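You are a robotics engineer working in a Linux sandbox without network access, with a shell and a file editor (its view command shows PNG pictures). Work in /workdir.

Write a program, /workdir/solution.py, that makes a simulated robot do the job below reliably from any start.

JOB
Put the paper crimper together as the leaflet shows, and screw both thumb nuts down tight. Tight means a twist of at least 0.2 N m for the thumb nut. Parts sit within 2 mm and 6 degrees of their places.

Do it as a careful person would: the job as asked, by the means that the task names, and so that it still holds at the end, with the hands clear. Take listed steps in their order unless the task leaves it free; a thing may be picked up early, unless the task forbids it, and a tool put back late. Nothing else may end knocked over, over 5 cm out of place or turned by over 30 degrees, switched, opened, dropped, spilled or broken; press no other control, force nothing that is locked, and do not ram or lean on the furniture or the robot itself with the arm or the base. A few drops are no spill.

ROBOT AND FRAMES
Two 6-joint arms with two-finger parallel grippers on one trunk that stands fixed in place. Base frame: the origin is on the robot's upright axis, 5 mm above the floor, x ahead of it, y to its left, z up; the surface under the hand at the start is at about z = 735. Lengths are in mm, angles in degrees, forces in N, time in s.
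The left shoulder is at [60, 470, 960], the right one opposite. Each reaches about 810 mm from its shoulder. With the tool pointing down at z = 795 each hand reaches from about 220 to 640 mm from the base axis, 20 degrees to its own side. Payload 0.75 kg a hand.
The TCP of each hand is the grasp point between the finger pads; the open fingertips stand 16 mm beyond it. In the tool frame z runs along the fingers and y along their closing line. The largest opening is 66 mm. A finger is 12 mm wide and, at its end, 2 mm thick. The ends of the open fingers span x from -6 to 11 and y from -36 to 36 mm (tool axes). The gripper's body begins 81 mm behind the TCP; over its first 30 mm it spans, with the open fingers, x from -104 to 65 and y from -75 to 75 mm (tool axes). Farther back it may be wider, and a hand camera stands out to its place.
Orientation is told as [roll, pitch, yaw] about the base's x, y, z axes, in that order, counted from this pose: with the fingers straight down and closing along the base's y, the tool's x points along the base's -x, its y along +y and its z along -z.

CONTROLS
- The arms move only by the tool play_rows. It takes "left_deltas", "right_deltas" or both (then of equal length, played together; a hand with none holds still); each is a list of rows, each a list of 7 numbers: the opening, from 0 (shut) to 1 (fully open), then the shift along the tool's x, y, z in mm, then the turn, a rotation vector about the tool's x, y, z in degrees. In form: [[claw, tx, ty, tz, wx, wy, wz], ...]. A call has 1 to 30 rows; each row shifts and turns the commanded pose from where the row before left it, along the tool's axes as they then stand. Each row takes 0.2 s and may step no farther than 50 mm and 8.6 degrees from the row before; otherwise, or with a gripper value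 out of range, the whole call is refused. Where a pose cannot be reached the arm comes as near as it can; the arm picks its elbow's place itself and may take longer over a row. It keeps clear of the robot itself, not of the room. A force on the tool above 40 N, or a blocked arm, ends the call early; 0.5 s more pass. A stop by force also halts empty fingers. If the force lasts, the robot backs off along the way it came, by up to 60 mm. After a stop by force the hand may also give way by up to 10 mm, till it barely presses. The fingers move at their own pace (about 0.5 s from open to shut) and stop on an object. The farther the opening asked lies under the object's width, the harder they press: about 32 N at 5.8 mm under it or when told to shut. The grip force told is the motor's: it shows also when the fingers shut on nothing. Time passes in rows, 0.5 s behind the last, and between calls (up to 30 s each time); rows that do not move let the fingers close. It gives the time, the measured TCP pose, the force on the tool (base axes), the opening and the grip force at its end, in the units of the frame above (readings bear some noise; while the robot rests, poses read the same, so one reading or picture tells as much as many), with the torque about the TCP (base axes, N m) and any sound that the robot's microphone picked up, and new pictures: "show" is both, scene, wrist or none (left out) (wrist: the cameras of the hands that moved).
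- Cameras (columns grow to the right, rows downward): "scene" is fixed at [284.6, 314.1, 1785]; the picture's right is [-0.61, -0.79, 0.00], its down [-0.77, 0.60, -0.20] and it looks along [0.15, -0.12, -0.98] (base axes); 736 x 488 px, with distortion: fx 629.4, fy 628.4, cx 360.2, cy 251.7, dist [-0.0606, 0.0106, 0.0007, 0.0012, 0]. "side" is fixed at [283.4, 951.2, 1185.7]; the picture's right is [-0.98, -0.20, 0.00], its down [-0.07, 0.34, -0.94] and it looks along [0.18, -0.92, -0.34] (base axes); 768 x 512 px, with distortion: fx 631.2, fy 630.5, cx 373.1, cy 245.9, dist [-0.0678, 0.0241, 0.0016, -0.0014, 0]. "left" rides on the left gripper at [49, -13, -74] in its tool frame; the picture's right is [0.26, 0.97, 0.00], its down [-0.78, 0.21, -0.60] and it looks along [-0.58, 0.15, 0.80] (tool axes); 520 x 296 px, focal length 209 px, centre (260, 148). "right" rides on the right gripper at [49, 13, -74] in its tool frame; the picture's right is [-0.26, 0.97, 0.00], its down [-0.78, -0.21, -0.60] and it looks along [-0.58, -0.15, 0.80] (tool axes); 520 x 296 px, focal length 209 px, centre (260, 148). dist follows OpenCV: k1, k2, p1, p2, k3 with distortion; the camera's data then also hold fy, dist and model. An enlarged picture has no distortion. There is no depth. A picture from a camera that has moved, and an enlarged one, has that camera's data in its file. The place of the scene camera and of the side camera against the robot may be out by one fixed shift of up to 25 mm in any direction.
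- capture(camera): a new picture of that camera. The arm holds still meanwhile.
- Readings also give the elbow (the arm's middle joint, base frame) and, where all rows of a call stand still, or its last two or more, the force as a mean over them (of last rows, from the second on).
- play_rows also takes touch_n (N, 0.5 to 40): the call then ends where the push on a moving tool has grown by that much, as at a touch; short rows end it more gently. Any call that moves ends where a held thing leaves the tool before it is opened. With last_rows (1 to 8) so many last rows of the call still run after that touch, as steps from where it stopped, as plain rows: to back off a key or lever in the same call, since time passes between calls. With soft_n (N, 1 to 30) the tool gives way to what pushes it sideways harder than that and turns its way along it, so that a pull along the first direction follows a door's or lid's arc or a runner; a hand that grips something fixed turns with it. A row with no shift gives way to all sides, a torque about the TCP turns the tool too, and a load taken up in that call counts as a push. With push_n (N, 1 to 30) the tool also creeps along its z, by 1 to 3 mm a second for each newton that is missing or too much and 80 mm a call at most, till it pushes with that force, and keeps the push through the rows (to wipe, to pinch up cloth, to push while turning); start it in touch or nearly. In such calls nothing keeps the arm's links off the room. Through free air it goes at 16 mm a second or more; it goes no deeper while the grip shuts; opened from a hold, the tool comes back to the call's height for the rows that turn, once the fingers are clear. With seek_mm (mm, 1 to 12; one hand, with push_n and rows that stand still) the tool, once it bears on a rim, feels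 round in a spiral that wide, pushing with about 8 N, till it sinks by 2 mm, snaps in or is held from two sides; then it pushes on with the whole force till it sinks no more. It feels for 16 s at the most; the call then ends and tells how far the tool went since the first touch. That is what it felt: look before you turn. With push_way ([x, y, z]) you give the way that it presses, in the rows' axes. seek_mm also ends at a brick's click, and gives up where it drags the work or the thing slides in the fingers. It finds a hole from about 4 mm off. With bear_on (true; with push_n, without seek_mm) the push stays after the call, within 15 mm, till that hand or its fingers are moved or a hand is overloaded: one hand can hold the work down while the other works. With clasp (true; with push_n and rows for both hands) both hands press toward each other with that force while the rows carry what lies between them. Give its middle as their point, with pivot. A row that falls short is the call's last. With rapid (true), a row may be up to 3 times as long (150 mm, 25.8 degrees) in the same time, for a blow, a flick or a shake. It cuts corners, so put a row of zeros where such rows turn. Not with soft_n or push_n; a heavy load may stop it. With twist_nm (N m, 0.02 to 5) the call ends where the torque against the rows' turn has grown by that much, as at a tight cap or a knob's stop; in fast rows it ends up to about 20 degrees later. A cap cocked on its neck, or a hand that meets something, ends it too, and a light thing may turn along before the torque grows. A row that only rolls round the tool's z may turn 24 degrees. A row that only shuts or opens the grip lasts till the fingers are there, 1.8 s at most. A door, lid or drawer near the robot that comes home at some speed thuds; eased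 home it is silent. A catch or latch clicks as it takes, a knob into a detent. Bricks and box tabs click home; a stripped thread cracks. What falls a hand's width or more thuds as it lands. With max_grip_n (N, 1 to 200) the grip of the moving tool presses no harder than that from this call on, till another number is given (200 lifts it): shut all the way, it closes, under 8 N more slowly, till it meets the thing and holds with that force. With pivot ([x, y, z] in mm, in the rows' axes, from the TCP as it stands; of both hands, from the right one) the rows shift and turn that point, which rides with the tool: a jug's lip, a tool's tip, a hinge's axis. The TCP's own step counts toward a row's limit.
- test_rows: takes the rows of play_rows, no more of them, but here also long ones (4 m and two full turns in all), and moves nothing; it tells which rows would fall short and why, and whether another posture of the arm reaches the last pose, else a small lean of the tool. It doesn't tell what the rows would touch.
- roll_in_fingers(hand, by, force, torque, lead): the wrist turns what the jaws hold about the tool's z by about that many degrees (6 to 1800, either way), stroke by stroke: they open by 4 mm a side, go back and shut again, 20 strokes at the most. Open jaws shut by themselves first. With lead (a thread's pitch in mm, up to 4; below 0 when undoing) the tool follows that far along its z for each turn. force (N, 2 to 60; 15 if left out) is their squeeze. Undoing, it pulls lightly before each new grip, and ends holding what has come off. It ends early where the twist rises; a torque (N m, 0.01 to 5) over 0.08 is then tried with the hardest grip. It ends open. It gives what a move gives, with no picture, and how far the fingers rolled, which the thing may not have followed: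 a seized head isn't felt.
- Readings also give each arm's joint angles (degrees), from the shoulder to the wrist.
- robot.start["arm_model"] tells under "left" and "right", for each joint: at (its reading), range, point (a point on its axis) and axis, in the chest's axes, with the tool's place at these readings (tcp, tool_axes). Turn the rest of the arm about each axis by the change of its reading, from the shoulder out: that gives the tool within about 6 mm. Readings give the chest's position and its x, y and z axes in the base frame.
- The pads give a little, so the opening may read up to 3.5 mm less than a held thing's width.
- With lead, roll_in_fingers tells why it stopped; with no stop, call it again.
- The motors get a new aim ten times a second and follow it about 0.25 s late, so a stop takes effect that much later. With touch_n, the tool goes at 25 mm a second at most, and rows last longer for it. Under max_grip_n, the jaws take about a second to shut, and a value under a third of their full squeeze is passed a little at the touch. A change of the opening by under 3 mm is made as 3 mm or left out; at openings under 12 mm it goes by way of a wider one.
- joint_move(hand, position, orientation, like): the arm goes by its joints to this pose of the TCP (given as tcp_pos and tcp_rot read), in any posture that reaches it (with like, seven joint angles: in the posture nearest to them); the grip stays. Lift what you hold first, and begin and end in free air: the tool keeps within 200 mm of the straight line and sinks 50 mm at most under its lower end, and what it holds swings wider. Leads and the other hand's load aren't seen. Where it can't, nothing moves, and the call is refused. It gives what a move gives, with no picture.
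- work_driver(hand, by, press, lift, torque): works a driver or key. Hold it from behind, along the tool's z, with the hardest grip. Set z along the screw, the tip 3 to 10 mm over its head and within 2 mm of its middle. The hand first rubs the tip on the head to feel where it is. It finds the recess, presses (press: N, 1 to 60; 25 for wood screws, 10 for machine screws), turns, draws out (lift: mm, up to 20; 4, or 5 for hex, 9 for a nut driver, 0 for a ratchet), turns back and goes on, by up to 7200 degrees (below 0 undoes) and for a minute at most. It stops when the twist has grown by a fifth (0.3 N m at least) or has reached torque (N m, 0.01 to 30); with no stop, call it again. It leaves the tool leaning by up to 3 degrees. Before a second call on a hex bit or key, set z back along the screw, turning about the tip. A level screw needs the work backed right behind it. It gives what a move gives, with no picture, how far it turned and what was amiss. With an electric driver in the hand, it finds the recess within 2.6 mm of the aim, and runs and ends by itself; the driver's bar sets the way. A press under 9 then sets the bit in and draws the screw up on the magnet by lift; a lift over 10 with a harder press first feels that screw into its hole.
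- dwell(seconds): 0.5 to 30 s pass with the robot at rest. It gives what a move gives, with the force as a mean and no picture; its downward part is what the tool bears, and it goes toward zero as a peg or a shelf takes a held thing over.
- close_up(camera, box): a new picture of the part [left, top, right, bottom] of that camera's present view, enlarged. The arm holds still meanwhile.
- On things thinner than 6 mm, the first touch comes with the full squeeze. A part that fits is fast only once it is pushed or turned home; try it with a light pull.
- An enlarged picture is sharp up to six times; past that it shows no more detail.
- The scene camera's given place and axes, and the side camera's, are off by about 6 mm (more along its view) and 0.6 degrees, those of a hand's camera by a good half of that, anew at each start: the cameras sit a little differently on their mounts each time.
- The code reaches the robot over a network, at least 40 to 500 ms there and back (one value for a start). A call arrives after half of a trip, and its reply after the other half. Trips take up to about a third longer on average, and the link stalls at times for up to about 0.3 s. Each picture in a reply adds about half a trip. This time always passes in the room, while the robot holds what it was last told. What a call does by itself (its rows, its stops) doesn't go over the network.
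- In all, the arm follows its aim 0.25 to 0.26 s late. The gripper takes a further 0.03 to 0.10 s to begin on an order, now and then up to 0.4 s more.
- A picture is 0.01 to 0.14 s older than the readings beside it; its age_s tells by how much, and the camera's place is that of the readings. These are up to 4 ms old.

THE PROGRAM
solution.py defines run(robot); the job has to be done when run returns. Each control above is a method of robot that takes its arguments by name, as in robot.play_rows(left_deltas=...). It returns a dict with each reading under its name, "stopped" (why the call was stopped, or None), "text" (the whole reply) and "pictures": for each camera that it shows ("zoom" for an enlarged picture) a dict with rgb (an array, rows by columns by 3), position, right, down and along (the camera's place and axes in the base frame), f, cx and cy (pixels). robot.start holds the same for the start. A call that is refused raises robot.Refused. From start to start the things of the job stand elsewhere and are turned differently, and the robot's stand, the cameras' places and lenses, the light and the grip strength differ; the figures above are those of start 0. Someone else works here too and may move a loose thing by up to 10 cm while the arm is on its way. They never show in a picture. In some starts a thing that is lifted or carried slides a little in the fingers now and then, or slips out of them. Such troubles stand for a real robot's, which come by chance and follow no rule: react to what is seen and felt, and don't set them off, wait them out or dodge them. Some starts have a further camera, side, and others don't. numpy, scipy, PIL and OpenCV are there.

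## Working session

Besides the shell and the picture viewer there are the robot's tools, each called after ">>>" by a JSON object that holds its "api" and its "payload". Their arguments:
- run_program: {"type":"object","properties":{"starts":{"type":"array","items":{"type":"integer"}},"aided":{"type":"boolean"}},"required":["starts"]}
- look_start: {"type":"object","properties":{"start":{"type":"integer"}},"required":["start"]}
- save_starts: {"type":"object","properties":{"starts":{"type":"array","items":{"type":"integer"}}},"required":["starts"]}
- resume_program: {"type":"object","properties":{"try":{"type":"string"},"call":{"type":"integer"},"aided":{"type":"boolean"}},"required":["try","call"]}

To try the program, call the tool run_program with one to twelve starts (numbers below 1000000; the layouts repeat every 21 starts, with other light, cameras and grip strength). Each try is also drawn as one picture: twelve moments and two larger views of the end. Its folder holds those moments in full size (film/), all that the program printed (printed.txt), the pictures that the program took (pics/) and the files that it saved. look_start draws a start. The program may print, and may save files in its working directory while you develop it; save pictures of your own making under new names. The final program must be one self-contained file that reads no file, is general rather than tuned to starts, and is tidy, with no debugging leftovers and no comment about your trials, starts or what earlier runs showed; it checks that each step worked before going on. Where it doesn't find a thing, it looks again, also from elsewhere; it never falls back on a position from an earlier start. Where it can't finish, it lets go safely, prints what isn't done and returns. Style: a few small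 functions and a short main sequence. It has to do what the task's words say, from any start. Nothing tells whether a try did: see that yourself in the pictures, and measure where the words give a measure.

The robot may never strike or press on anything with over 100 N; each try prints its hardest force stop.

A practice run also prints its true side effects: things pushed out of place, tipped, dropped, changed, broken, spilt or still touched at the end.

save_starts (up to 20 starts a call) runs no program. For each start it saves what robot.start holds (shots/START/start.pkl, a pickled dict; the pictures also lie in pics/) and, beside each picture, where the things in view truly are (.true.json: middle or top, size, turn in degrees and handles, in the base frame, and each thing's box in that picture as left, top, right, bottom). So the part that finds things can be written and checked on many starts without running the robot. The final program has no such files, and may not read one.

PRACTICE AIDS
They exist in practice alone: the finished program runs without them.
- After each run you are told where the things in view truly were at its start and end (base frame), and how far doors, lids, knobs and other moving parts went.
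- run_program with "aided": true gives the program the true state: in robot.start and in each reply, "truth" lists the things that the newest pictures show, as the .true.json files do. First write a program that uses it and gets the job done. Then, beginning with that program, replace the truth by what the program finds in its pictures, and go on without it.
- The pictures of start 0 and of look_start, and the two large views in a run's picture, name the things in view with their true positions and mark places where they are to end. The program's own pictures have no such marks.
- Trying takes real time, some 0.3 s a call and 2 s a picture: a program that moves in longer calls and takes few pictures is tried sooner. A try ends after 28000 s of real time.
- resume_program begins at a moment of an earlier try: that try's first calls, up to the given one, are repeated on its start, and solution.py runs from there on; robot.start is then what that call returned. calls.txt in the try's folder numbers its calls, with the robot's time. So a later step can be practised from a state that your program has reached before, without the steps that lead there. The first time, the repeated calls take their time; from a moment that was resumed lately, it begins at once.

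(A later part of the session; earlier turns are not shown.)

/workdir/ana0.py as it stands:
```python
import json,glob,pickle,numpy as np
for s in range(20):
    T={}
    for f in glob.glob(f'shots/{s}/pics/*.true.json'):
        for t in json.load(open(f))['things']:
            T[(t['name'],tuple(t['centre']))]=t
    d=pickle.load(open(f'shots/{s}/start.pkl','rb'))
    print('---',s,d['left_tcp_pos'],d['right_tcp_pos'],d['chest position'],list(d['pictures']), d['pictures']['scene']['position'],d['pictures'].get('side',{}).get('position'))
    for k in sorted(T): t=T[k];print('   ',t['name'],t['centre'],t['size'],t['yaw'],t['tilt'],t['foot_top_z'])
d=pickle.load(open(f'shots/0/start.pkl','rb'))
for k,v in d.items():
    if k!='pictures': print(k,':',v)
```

```bash
cd /workdir; ls runs/002_start0 runs/002_start0/*/; cut -c1-400 runs/002_start0/printed.txt | sed -n 2,17p; cat runs/002_start0/calls.txt
```

```text
runs/002_start0:
calls.txt
film
film.png
pics
printed.txt
solution.py

runs/002_start0/film/:
00_0s.png
01_0s.png
02_0s.png
03_0s.png
04_0s.png
05_0s.png
06_3s.png
07_3s.png
08_3s.png
09_3s.png
10_3s.png
11_3s.png

runs/002_start0/pics/:
000_left.json
000_left.png
000_right.json
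000_right.png
000_scene.json
000_scene.png
000_side.json
000_side.png
001_zoom.json
001_zoom.png
002_zoom.json
002_zoom.png
003_zoom.json
003_zoom.png
004_zoom.json
004_zoom.png
005_zoom.json
005_zoom.png
006_zoom.json
006_zoom.png
007_zoom.json
007_zoom.png
008_zoom.json
008_zoom.png
009_zoom.json
009_zoom.png
010_zoom.json
010_zoom.png
011_zoom.json
011_zoom.png
012_zoom.json
012_zoom.png
013_zoom.json
013_zoom.png
014_zoom.json
014_zoom.png
015_zoom.json
015_zoom.png
016_zoom.json
016_zoom.png
[0, 0, 340, 240] {'position': array([ 284.6,  314.1, 1785. ]), 'right': array([-0.6145, -0.789 ,  0.    ]), 'down': array([-0.7738,  0.6026, -0.1952]), 'along': array([ 0.154 , -0.1199, -0.9808]), 'f': 1231.4, 'cx': 751.6, 'cy': 509.2, 'age_s': 0.103, 'rgb': (486, 736, 3)} None
[40, 40, 200, 160] {'position': array([ 284.6,  314.1, 1785. ]), 'right': array([-0.6145, -0.789 ,  0.    ]), 'down': array([-0.7738,  0.6026, -0.1952]), 'along': array([ 0.154 , -0.1199, -0.9808]), 'f': 2449.3, 'cx': 1320.5, 'cy': 846.0, 'age_s': 0.096, 'rgb': (486, 736, 3)} None
[150, 0, 310, 110] {'position': array([ 284.6,  314.1, 1785. ]), 'right': array([-0.6145, -0.789 ,  0.    ]), 'down': array([-0.7738,  0.6026, -0.1952]), 'along': array([ 0.154 , -0.1199, -0.9808]), 'f': 2679.4, 'cx': 931.1, 'cy': 1093.0, 'age_s': 0.108, 'rgb': (486, 736, 3)} None
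[80, 120, 230, 240] {'position': array([ 284.6,  314.1, 1785. ]), 'right': array([-0.6145, -0.789 ,  0.    ]), 'down': array([-0.7738,  0.6026, -0.1952]), 'along': array([ 0.154 , -0.1199, -0.9808]), 'f': 2500.8, 'cx': 1193.6, 'cy': 533.1, 'age_s': 0.078, 'rgb': (486, 736, 3)} None
[190, 60, 340, 180] {'position': array([ 284.6,  314.1, 1785. ]), 'right': array([-0.6145, -0.789 ,  0.    ]), 'down': array([-0.7738,  0.6026, -0.1952]), 'along': array([ 0.154 , -0.1199, -0.9808]), 'f': 2502.6, 'cx': 750.6, 'cy': 772.2, 'age_s': 0.091, 'rgb': (486, 736, 3)} None
[310, 80, 510, 280] {'position': array([ 284.6,  314.1, 1785. ]), 'right': array([-0.6145, -0.789 ,  0.    ]), 'down': array([-0.7738,  0.6026, -0.1952]), 'along': array([ 0.154 , -0.1199, -0.9808]), 'f': 1517.1, 'cx': 246.9, 'cy': 417.7, 'age_s': 0.094, 'rgb': (486, 736, 3)} None
[330, 120, 430, 230] {'position': array([ 284.6,  314.1, 1785. ]), 'right': array([-0.6145, -0.789 ,  0.    ]), 'down': array([-0.7738,  0.6026, -0.1952]), 'along': array([ 0.154 , -0.1199, -0.9808]), 'f': 2766.8, 'cx': 280.7, 'cy': 581.8, 'age_s': 0.106, 'rgb': (486, 736, 3)} None
[440, 120, 500, 180] {'position': array([ 284.6,  314.1, 1785. ]), 'right': array([-0.6145, -0.789 ,  0.    ]), 'down': array([-0.7738,  0.6026, -0.1952]), 'along': array([ 0.154 , -0.1199, -0.9808]), 'f': 5047.7, 'cx': -515.7, 'cy': 1063.7, 'age_s': 0.086, 'rgb': (486, 736, 3)} None
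[200, 190, 330, 290] {'position': array([ 284.6,  314.1, 1785. ]), 'right': array([-0.6145, -0.789 ,  0.    ]), 'down': array([-0.7738,  0.6026, -0.1952]), 'along': array([ 0.154 , -0.1199, -0.9808]), 'f': 3040.6, 'cx': 830.1, 'cy': 300.4, 'age_s': 0.095, 'rgb': (486, 736, 3)} None
[190, 270, 340, 430] {'position': array([ 283.4,  951.2, 1185.7]), 'right': array([-0.9806, -0.1961,  0.    ]), 'down': array([-0.0673,  0.3364, -0.9393]), 'along': array([ 0.1842, -0.9211, -0.3431]), 'f': 1998.2, 'cx': 728.5, 'cy': -76.5, 'age_s': 0.079, 'rgb': (512, 768, 3)} None
[220, 285, 310, 360] {'position': array([ 283.4,  951.2, 1185.7]), 'right': array([-0.9806, -0.1961,  0.    ]), 'down': array([-0.0673,  0.3364, -0.9393]), 'along': array([ 0.1842, -0.9211, -0.3431]), 'f': 4276.3, 'cx': 1118.4, 'cy': -265.2, 'age_s': 0.105, 'rgb': (512, 768, 3)} None
[280, 240, 440, 340] {'position': array([ 283.4,  951.2, 1185.7]), 'right': array([-0.9806, -0.1961,  0.    ]), 'down': array([-0.0673,  0.3364, -0.9393]), 'along': array([ 0.1842, -0.9211, -0.3431]), 'f': 3023.3, 'cx': 446.6, 'cy': 44.0, 'age_s': 0.104, 'rgb': (512, 768, 3)} None
[0, 130, 260, 460] {'position': array([ 283.4,  951.2, 1185.7]), 'right': array([-0.9806, -0.1961,  0.    ]), 'down': array([-0.0673,  0.3364, -0.9393]), 'along': array([ 0.1842, -0.9211, -0.3431]), 'f': 955.3, 'cx': 630.2, 'cy': 180.1, 'age_s': 0.074, 'rgb': (512, 768, 3)} None
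[450, 300, 500, 345] {'position': array([ 283.4,  951.2, 1185.7]), 'right': array([-0.9806, -0.1961,  0.    ]), 'down': array([-0.0673,  0.3364, -0.9393]), 'along': array([ 0.1842, -0.9211, -0.3431]), 'f': 7121.8, 'cx': -770.3, 'cy': -611.9, 'age_s': 0.073, 'rgb': (512, 768, 3)} None
[360, 245, 410, 280] {'position': array([ 283.4,  951.2, 1185.7]), 'right': array([-0.9806, -0.1961,  0.    ]), 'down': array([-0.0673,  0.3364, -0.9393]), 'along': array([ 0.1842, -0.9211, -0.3431]), 'f': 9219.6, 'cx': 209.7, 'cy': 12.5, 'age_s': 0.079, 'rgb': (512, 768, 3)} None
{'position': array([ 327.8,  313.7, 1061.7]), 'right': array([-0.2572,  0.9664,  0.0058]), 'down': array([0.7819, 0.2047, 0.5888]), 'along': array([ 0.5679,  0.1559, -0.8082]), 'f': 562.7, 'cx': 381.1, 'cy': 129.2, 'age_s': 0.105, 'rgb': (296, 520, 3)} None
1 0.1 s close_up
2 0.3 s close_up
3 0.4 s close_up
4 0.6 s close_up
5 0.8 s close_up
6 1.0 s close_up
7 1.1 s close_up
8 1.3 s close_up
9 1.5 s close_up
10 1.7 s close_up
11 2.0 s close_up
12 2.2 s close_up
13 2.3 s close_up
14 2.5 s close_up
15 2.9 s close_up
16 3.0 s close_up
```

View /workdir/runs/002_start0/pics/001_zoom.png

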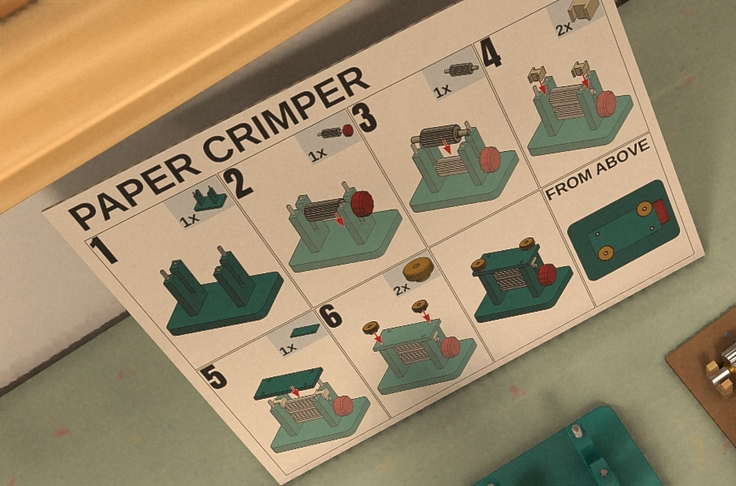

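View /workdir/runs/002_start0/pics/002_zoom.png

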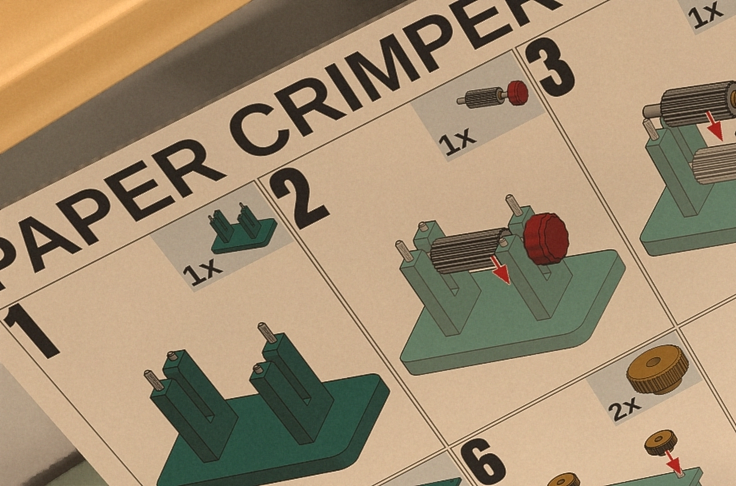

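View /workdir/runs/002_start0/pics/003_zoom.png

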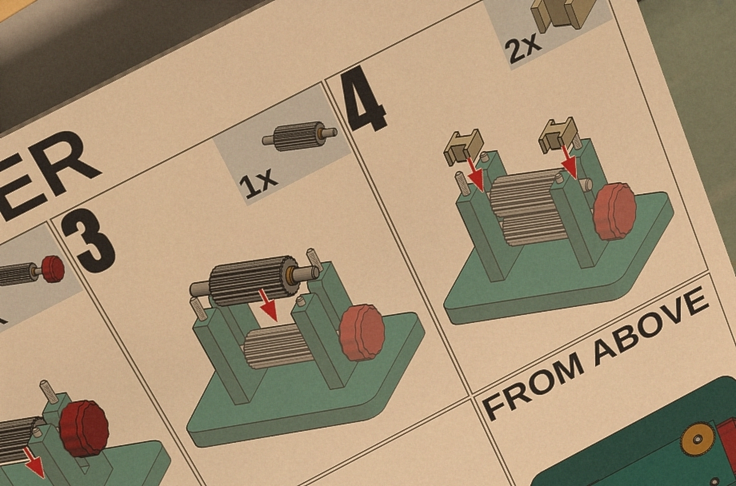

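View /workdir/runs/002_start0/pics/004_zoom.png

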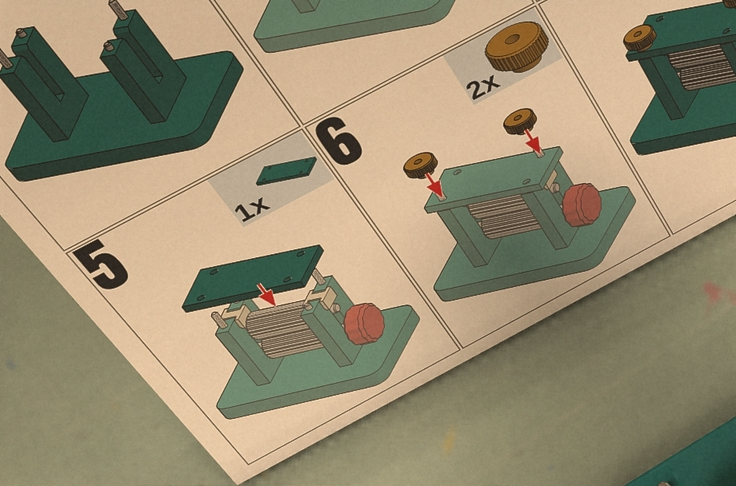

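View /workdir/runs/002_start0/pics/005_zoom.png

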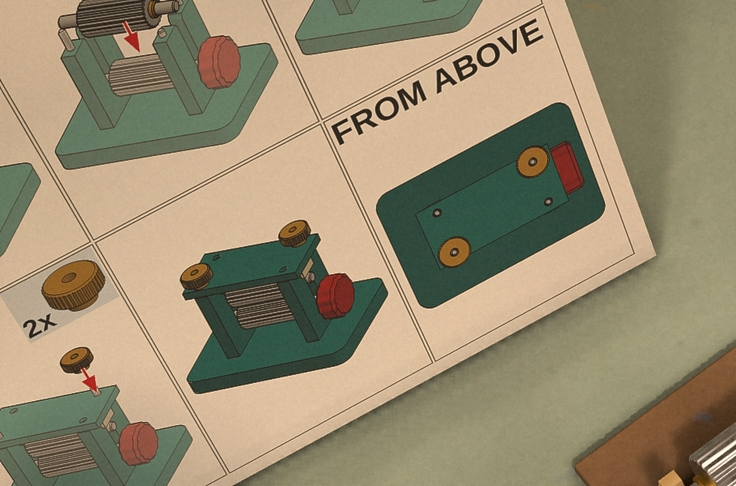

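View /workdir/runs/002_start0/pics/007_zoom.png

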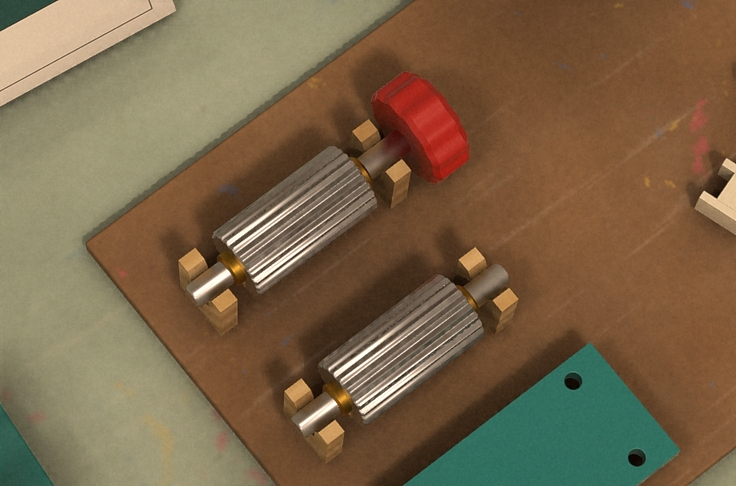

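View /workdir/runs/002_start0/pics/010_zoom.png

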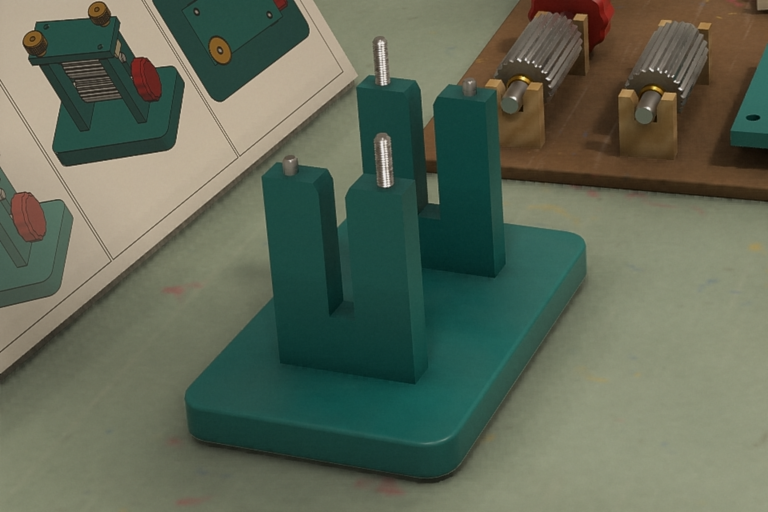

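View /workdir/runs/002_start0/pics/012_zoom.png

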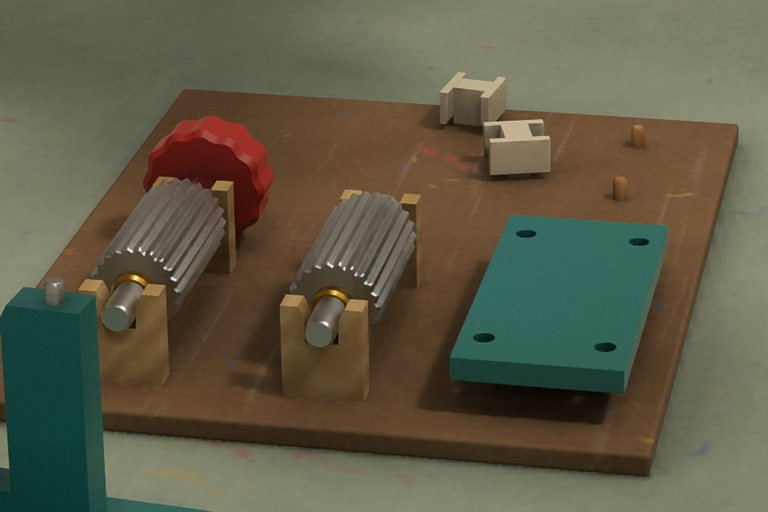

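```bash
cd /workdir; mkdir -p v; cat > mont.py <<'E'
import sys,cv2,numpy as np
def mont(files,out,cols=2,scale=1.0):
    ims=[cv2.imread(f) if isinstance(f,str) else f for f in files]
    h=max(i.shape[0] for i in ims);w=max(i.shape[1] for i in ims)
    rows=(len(ims)+cols-1)//cols
    M=np.zeros((rows*h,cols*w,3),np.uint8)
    for k,i in enumerate(ims):
        i=i.copy()
        if isinstance(files[k],str): cv2.putText(i,'/'.join(files[k].split('/')[1:]).replace('pics/',''),(3,14),0,0.5,(0,255,255),1)
        M[k//cols*h:k//cols*h+i.shape[0],k%cols*w:k%cols*w+i.shape[1]]=i
    if scale!=1: M=cv2.resize(M,None,fx=scale,fy=scale,interpolation=cv2.INTER_AREA if scale<1 else cv2.INTER_CUBIC)
    cv2.imwrite(out,M)
if __name__=='__main__':
    mont(sys.argv[4:],sys.argv[1],int(sys.argv[2]),float(sys.argv[3]))
E
python3 mont.py v/a.png 2 1 runs/002_start0/pics/0{08,09,11,14,15,16}_zoom.png
python3 mont.py v/b.png 3 0.8 shots/{1,2,3,4,5,6,7,8,9}/pics/000_scene.png
python3 mont.py v/c.png 3 0.8 shots/{10,11,12,13,14,15,16,17,19}/pics/000_scene.png
```

```text
(no output)
```

View /workdir/v/a.png

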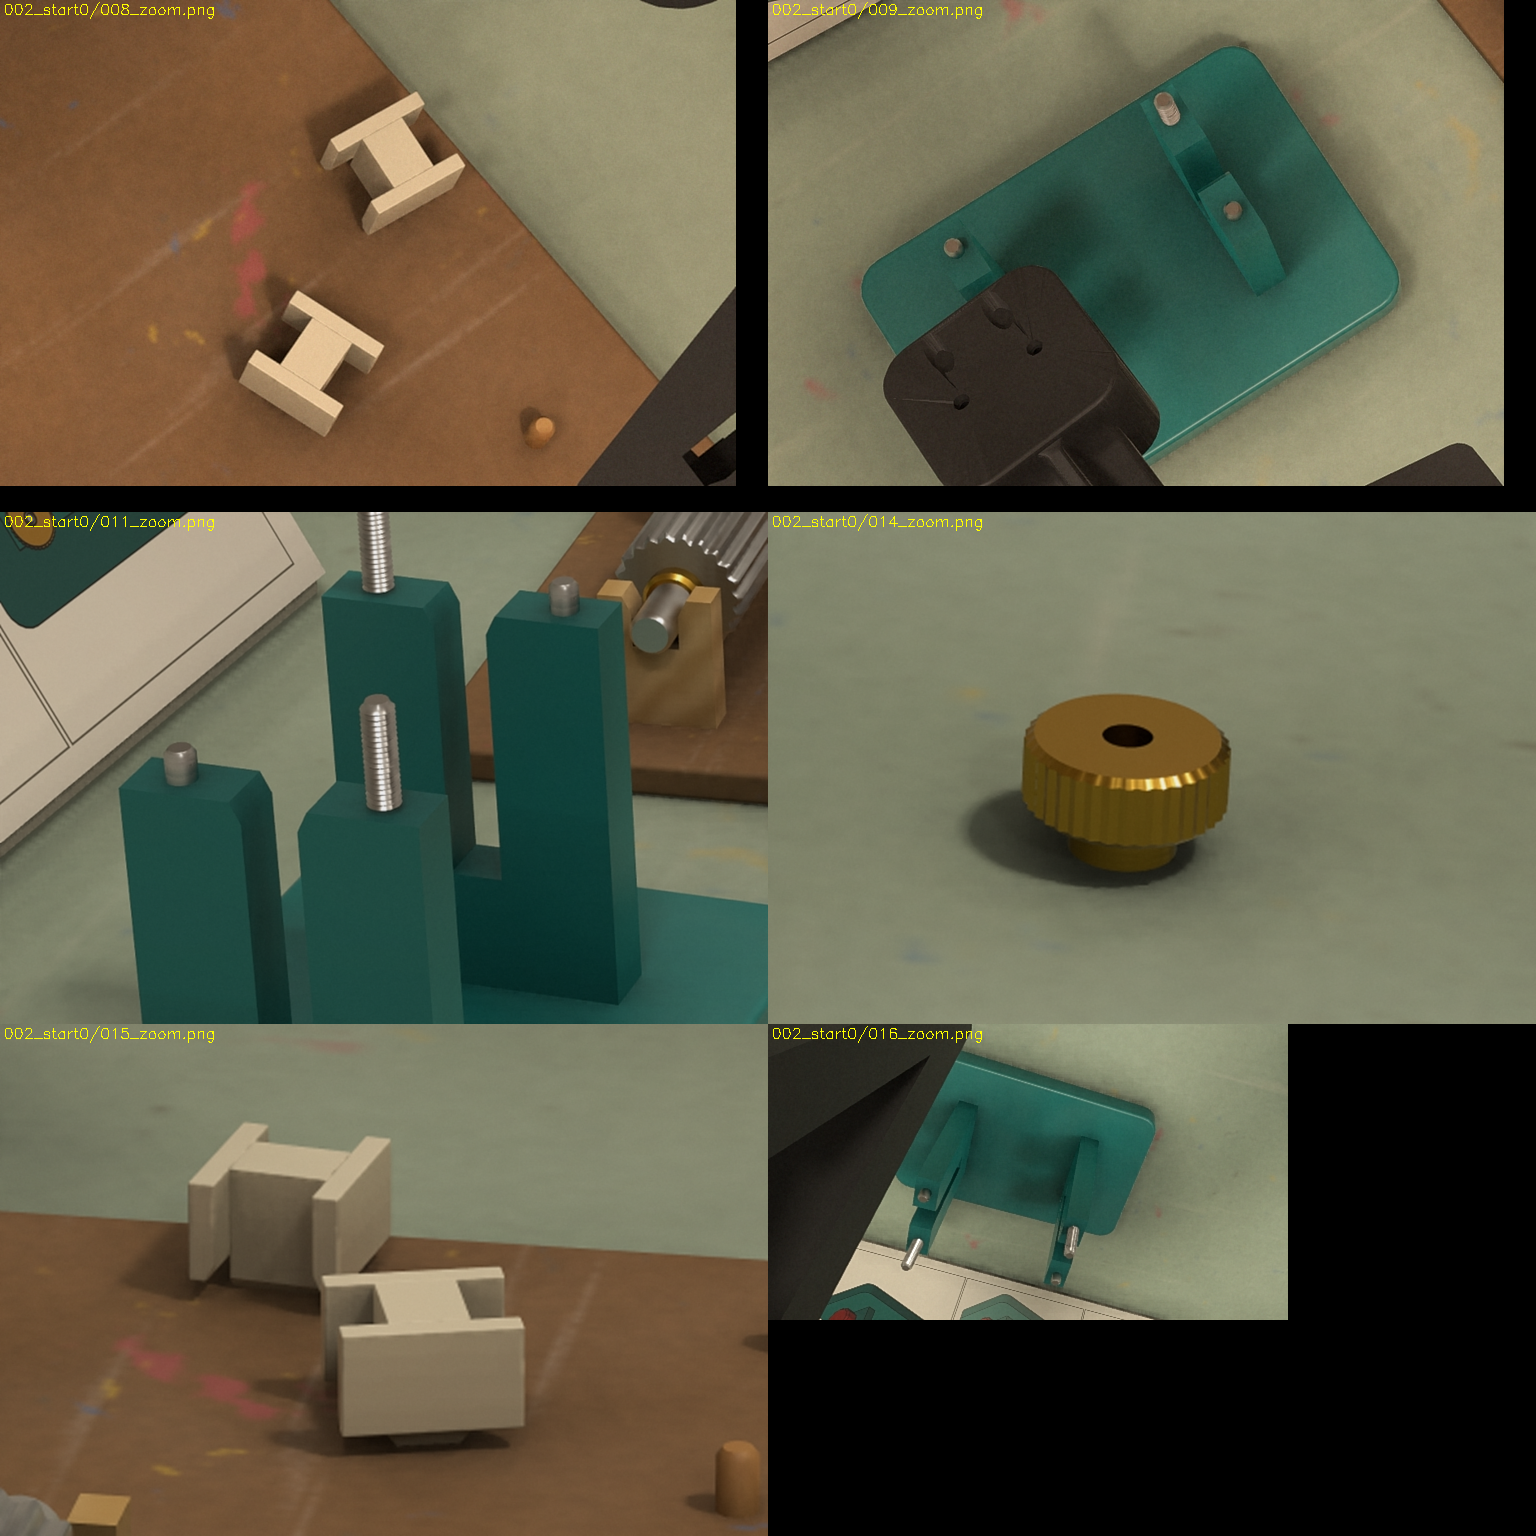

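View /workdir/v/b.png

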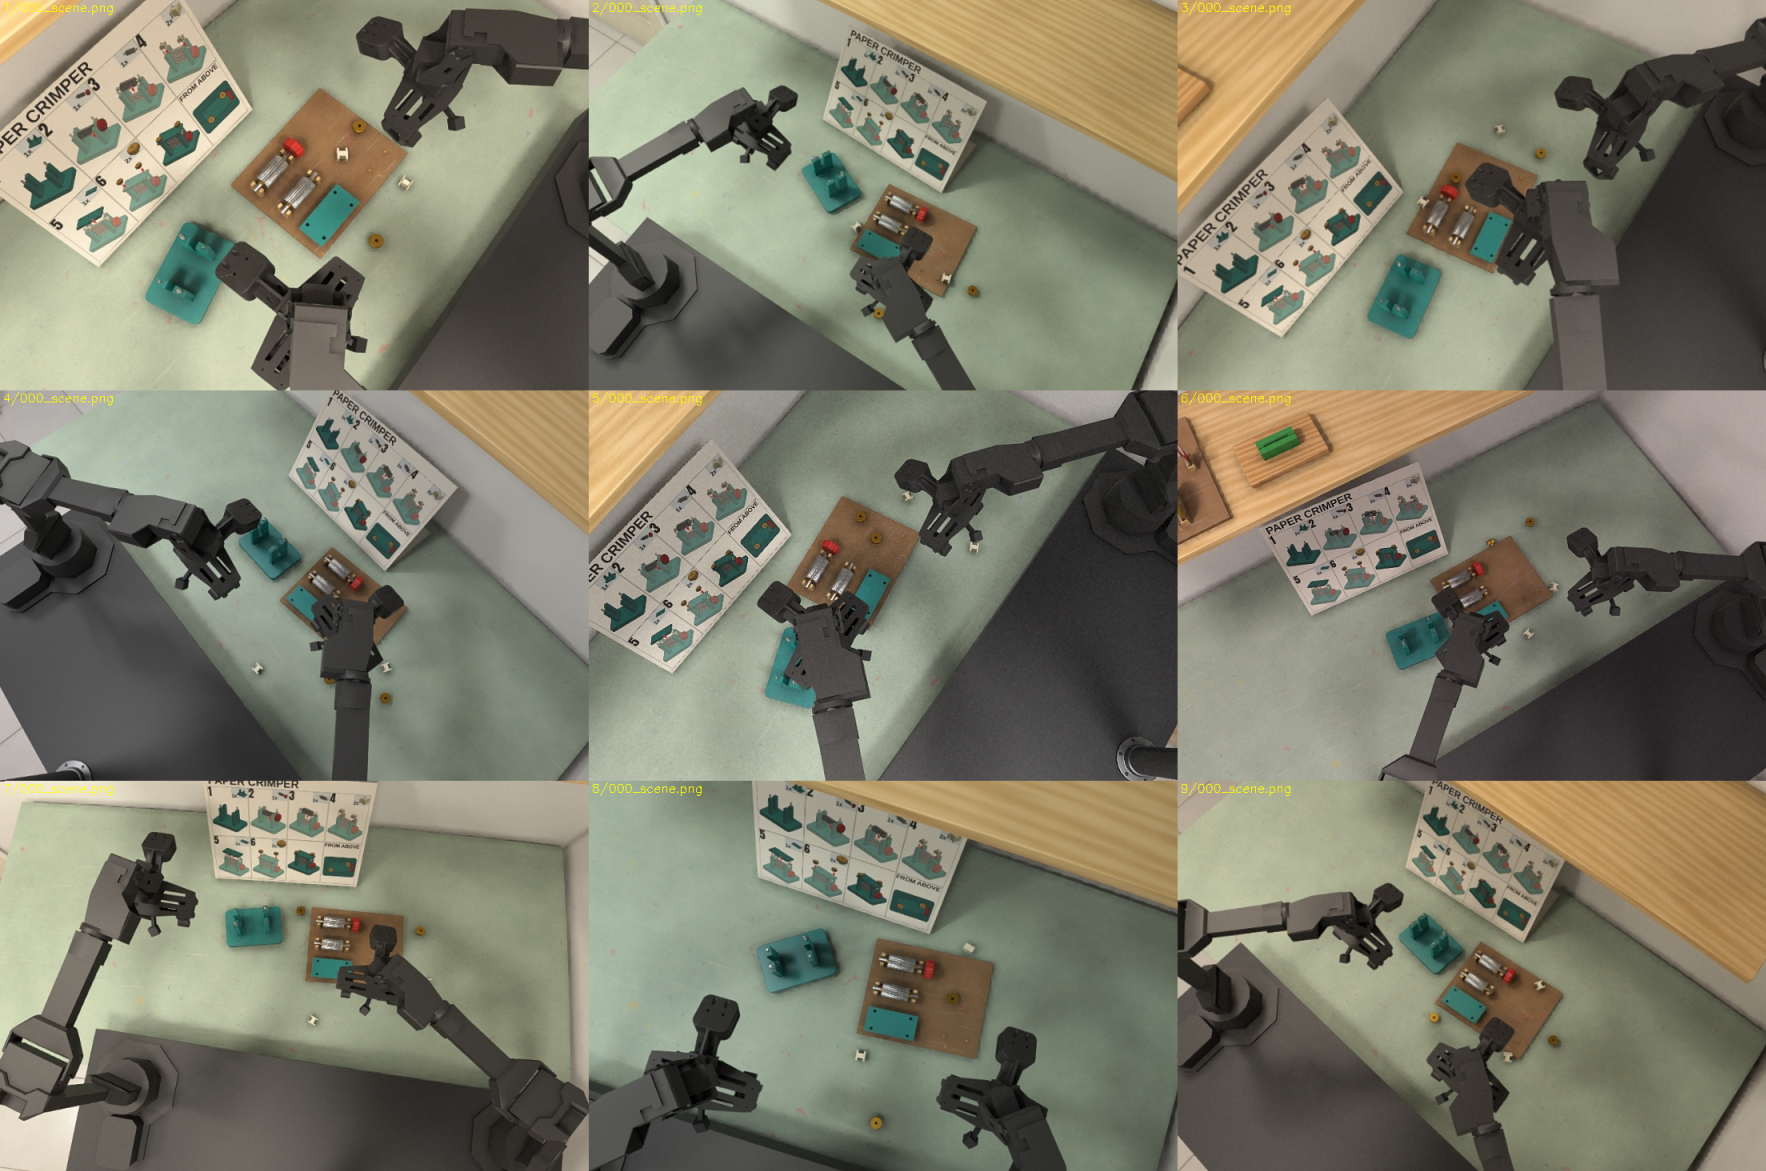

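View /workdir/v/c.png

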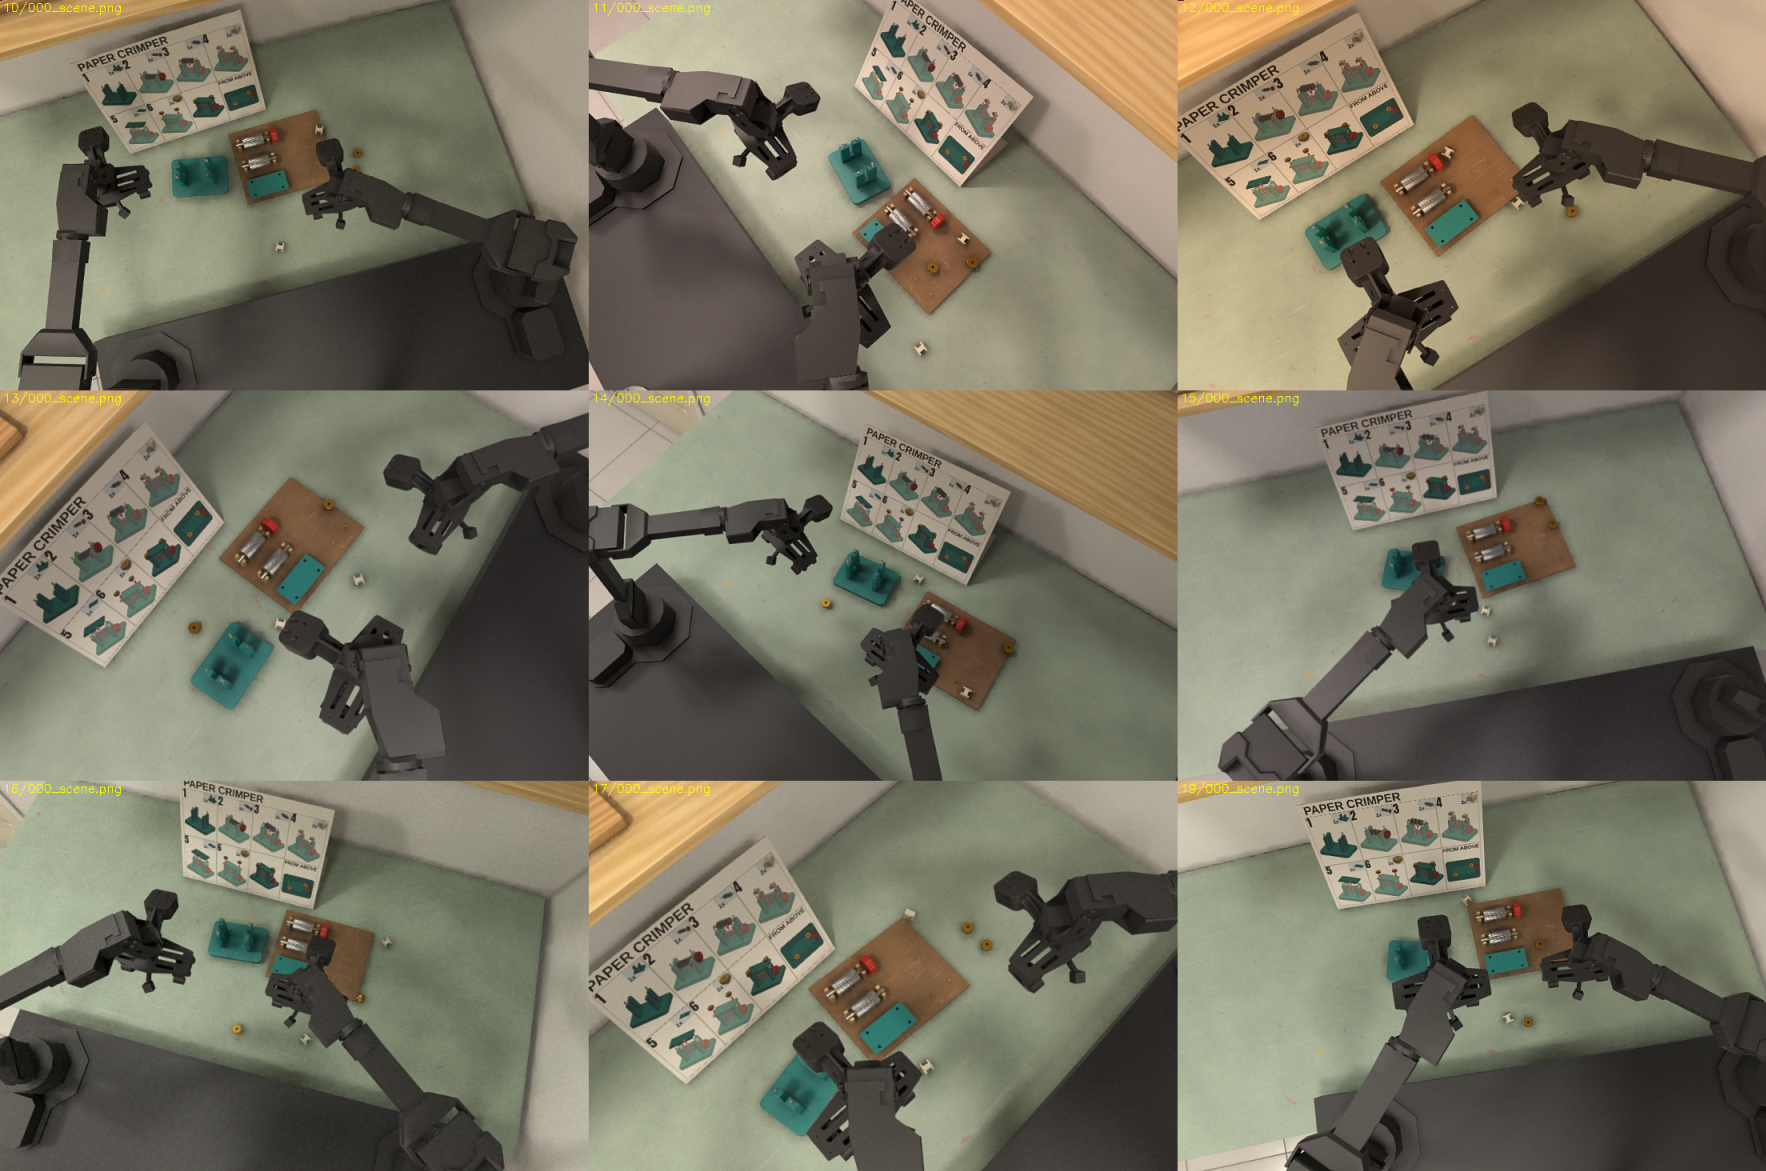

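```bash
cd /workdir
cat > solution.py <<'E'
import numpy as np, os, time
from scipy.spatial.transform import Rotation as Ro
R0=np.diag([-1.,1,-1])
def pose(r,h):
    return np.array(r[h+'_tcp_pos']), Ro.from_euler('xyz',r[h+'_tcp_rot'],degrees=True).as_matrix()@R0
def run(robot):
    print(os.getcwd(), [a for a in dir(robot) if not a.startswith('_')])
    def play(rows,**k):
        t=time.time()
        r=robot.play_rows(left_deltas=rows,**k)
        print(len(rows),rows[0],'->',r['time'],r['left_tcp_pos'],r['left_tcp_rot'],r['left_contact_force'],r['left_joint angles'],r['stopped'],round(time.time()-t,2))
        return r
    Z=[1,0,0,0,0,0,0]
    r=play([Z]);print(r['text'])
    play([Z]);play([Z]*5)
    play([[1,-20,0,0,0,0,0]]*5);play([Z]);play([Z]*5)
    for ax in range(3):
        for sg in (1,-1):
            for i in range(8):
                row=list(Z);row[1+ax]=sg*1.0
                play([row])
    for ax in range(3):
        for sg in (1,-1):
            for i in range(4):
                row=list(Z);row[4+ax]=sg*1.0
                play([row])
    r=robot.test_rows(left_deltas=[[1,-100,0,0,0,0,0],[1,-200,0,0,0,0,0]]);print(r)
    r=robot.joint_move(hand='left',position=[400,300,950],orientation=[0,0,-30]);print(r['text'])
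    play([Z]);play([Z])
E
```

```text
(no output)
```

>>> {"api": "run_program", "payload": {"starts": [0]}}

```text
start 0: the program ran to its end; ended at 70 s after 82 calls; force stops 0; side effects: none; picture: runs/003_start0/film.png
truly, at the start (base frame, mm): crimper frame middle [562.0, 288.0, 794.0], turned -94.0 degrees; drive roller middle [565.0, 66.0, 767.0], turned 87.0 degrees; upper roller middle [500.0, 76.0, 767.0], turned -84.0 degrees; bearing block middle [497.0, -111.0, 751.0], turned -7.0 degrees; bearing block middle [472.0, -69.0, 751.0], turned -72.0 degrees; top plate middle [432.0, 70.0, 759.0], turned -90.0 degrees; thumb nut middle [315.0, 104.0, 743.0], turned -107.0 degrees; thumb nut middle [344.0, -187.0, 743.0], turned -148.0 degrees; crimper parts board middle [506.0, 6.0, 755.0], turned -90.0 degrees; crimper leaflet middle [793.0, 250.0, 868.0], turned -97.0 degrees
truly, at the end (base frame, mm): crimper frame middle [562.0, 288.0, 794.0], turned -94.0 degrees; drive roller middle [565.0, 66.0, 767.0], turned 87.0 degrees; upper roller middle [500.0, 76.0, 767.0], turned -84.0 degrees; bearing block middle [497.0, -111.0, 751.0], turned -7.0 degrees; bearing block middle [472.0, -69.0, 751.0], turned -72.0 degrees; top plate middle [432.0, 70.0, 759.0], turned -90.0 degrees; thumb nut middle [315.0, 104.0, 743.0], turned -107.0 degrees; thumb nut middle [344.0, -187.0, 743.0], turned -148.0 degrees; crimper parts board middle [506.0, 6.0, 755.0], turned -90.0 degrees; crimper leaflet middle [793.0, 250.0, 868.0], turned -97.0 degrees
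0, 18.8, 0.0, 80.5, 0.1, 82.7, 18.6] None 0.37
1 [1, 0, 0, 0, 0, 0, 1.0] -> 61.0 [478.1, 326.1, 976.4] [0.6, 1.8, -0.6] [16.0, -4.8, 2.8] [19.0, 18.8, 0.0, 80.6, 0.0, 82.6, 18.3] None 0.39
1 [1, 0, 0, 0, 0, 0, 1.0] -> 61.8 [478.3, 325.9, 976.1] [0.5, 1.8, -1.7] [10.1, -3.3, -0.9] [19.0, 18.8, 0.0, 80.6, 0.0, 82.5, 17.2] None 0.34
1 [1, 0, 0, 0, 0, 0, 1.0] -> 62.6 [478.2, 325.5, 976.1] [0.4, 1.8, -2.8] [6.9, -2.3, -2.0] [19.0, 18.8, 0.0, 80.6, 0.1, 82.5, 16.1] None 0.6
1 [1, 0, 0, 0, 0, 0, 1.0] -> 63.4 [478.1, 325.4, 976.1] [0.4, 1.9, -3.7] [5.6, -2.8, -2.5] [19.0, 18.8, 0.0, 80.6, 0.2, 82.5, 15.2] None 0.33
1 [1, 0, 0, 0, 0, 0, -1.0] -> 64.2 [478.2, 325.9, 976.1] [0.5, 1.8, -3.3] [12.2, -3.8, 0.2] [19.0, 18.8, 0.0, 80.6, 0.0, 82.5, 15.7] None 0.33
1 [1, 0, 0, 0, 0, 0, -1.0] -> 65.0 [478.2, 325.7, 976.1] [0.5, 1.8, -2.5] [8.6, -3.2, -0.8] [19.0, 18.8, 0.0, 80.6, 0.1, 82.5, 16.4] None 0.33
1 [1, 0, 0, 0, 0, 0, -1.0] -> 65.9 [478.0, 325.5, 976.1] [0.5, 1.8, -1.3] [7.0, -2.2, -2.0] [19.0, 18.8, 0.0, 80.6, 0.1, 82.5, 17.6] None 0.34
1 [1, 0, 0, 0, 0, 0, -1.0] -> 66.7 [478.2, 326.0, 976.1] [0.6, 1.8, -0.3] [11.2, -3.4, 0.7] [19.0, 18.8, 0.0, 80.6, 0.0, 82.5, 18.6] None 0.33
{'stopped': None, 'text': 'left hand would fall short: row 2 (row 2: the arm is stretched; short by 176.0 mm and 0.0 degrees; no clear posture reaches the last pose from here)', 'left hand would fall short': 'row 2 (row 2: the arm is stretched; short by 176.0 mm and 0.0 degrees; no clear posture reaches the last pose from here)', 'pictures': {}}
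time: 68.0
left_tcp_pos: [400.5, 300.9, 937.9]
left_tcp_rot: [-0.1, 2.0, -29.6]
left_contact_force: [13.3, -6.4, 1.0]
left_wrist_torque: [0.09, 0.33, 0.07]
left_width: 66.0
left_grasp_force: 0.1
left_joint angles: [26.4, 9.4, 0.0, 101.9, -0.1, 70.7, -3.2]
left_elbow: [156.0, 422.1, 1246.0]
right_tcp_pos: [353.3, -29.3, 1012.4]
right_tcp_rot: [-0.8, 0.4, 0.1]
right_contact_force: [-3.8, -7.2, -3.9]
right_wrist_torque: [0.22, -0.03, 0.05]
right_width: 66.0
right_grasp_force: 0.0
right_joint angles: [56.4, 40.1, 0.0, 38.2, 0.0, 102.7, 56.2]
right_elbow: [192.0, -270.8, 1151.1]
chest position: [0.0, 0.0, 960.1]
chest axes: [[1.0, 0.0, 0.0], [0.0, 1.0, 0.0], [0.0, 0.0, 1.0]]
1 [1, 0, 0, 0, 0, 0, 0] -> 68.9 [399.9, 300.6, 937.5] [-0.1, 1.9, -29.7] [12.2, -6.1, 1.4] [26.5, 9.3, 0.0, 102.1, -0.1, 70.7, -3.2] None 0.33
1 [1, 0, 0, 0, 0, 0, 0] -> 69.7 [399.9, 300.6, 937.5] [-0.1, 1.9, -29.7] [13.7, -5.3, 1.3] [26.5, 9.3, 0.0, 102.1, -0.1, 70.7, -3.2] None 0.33
```

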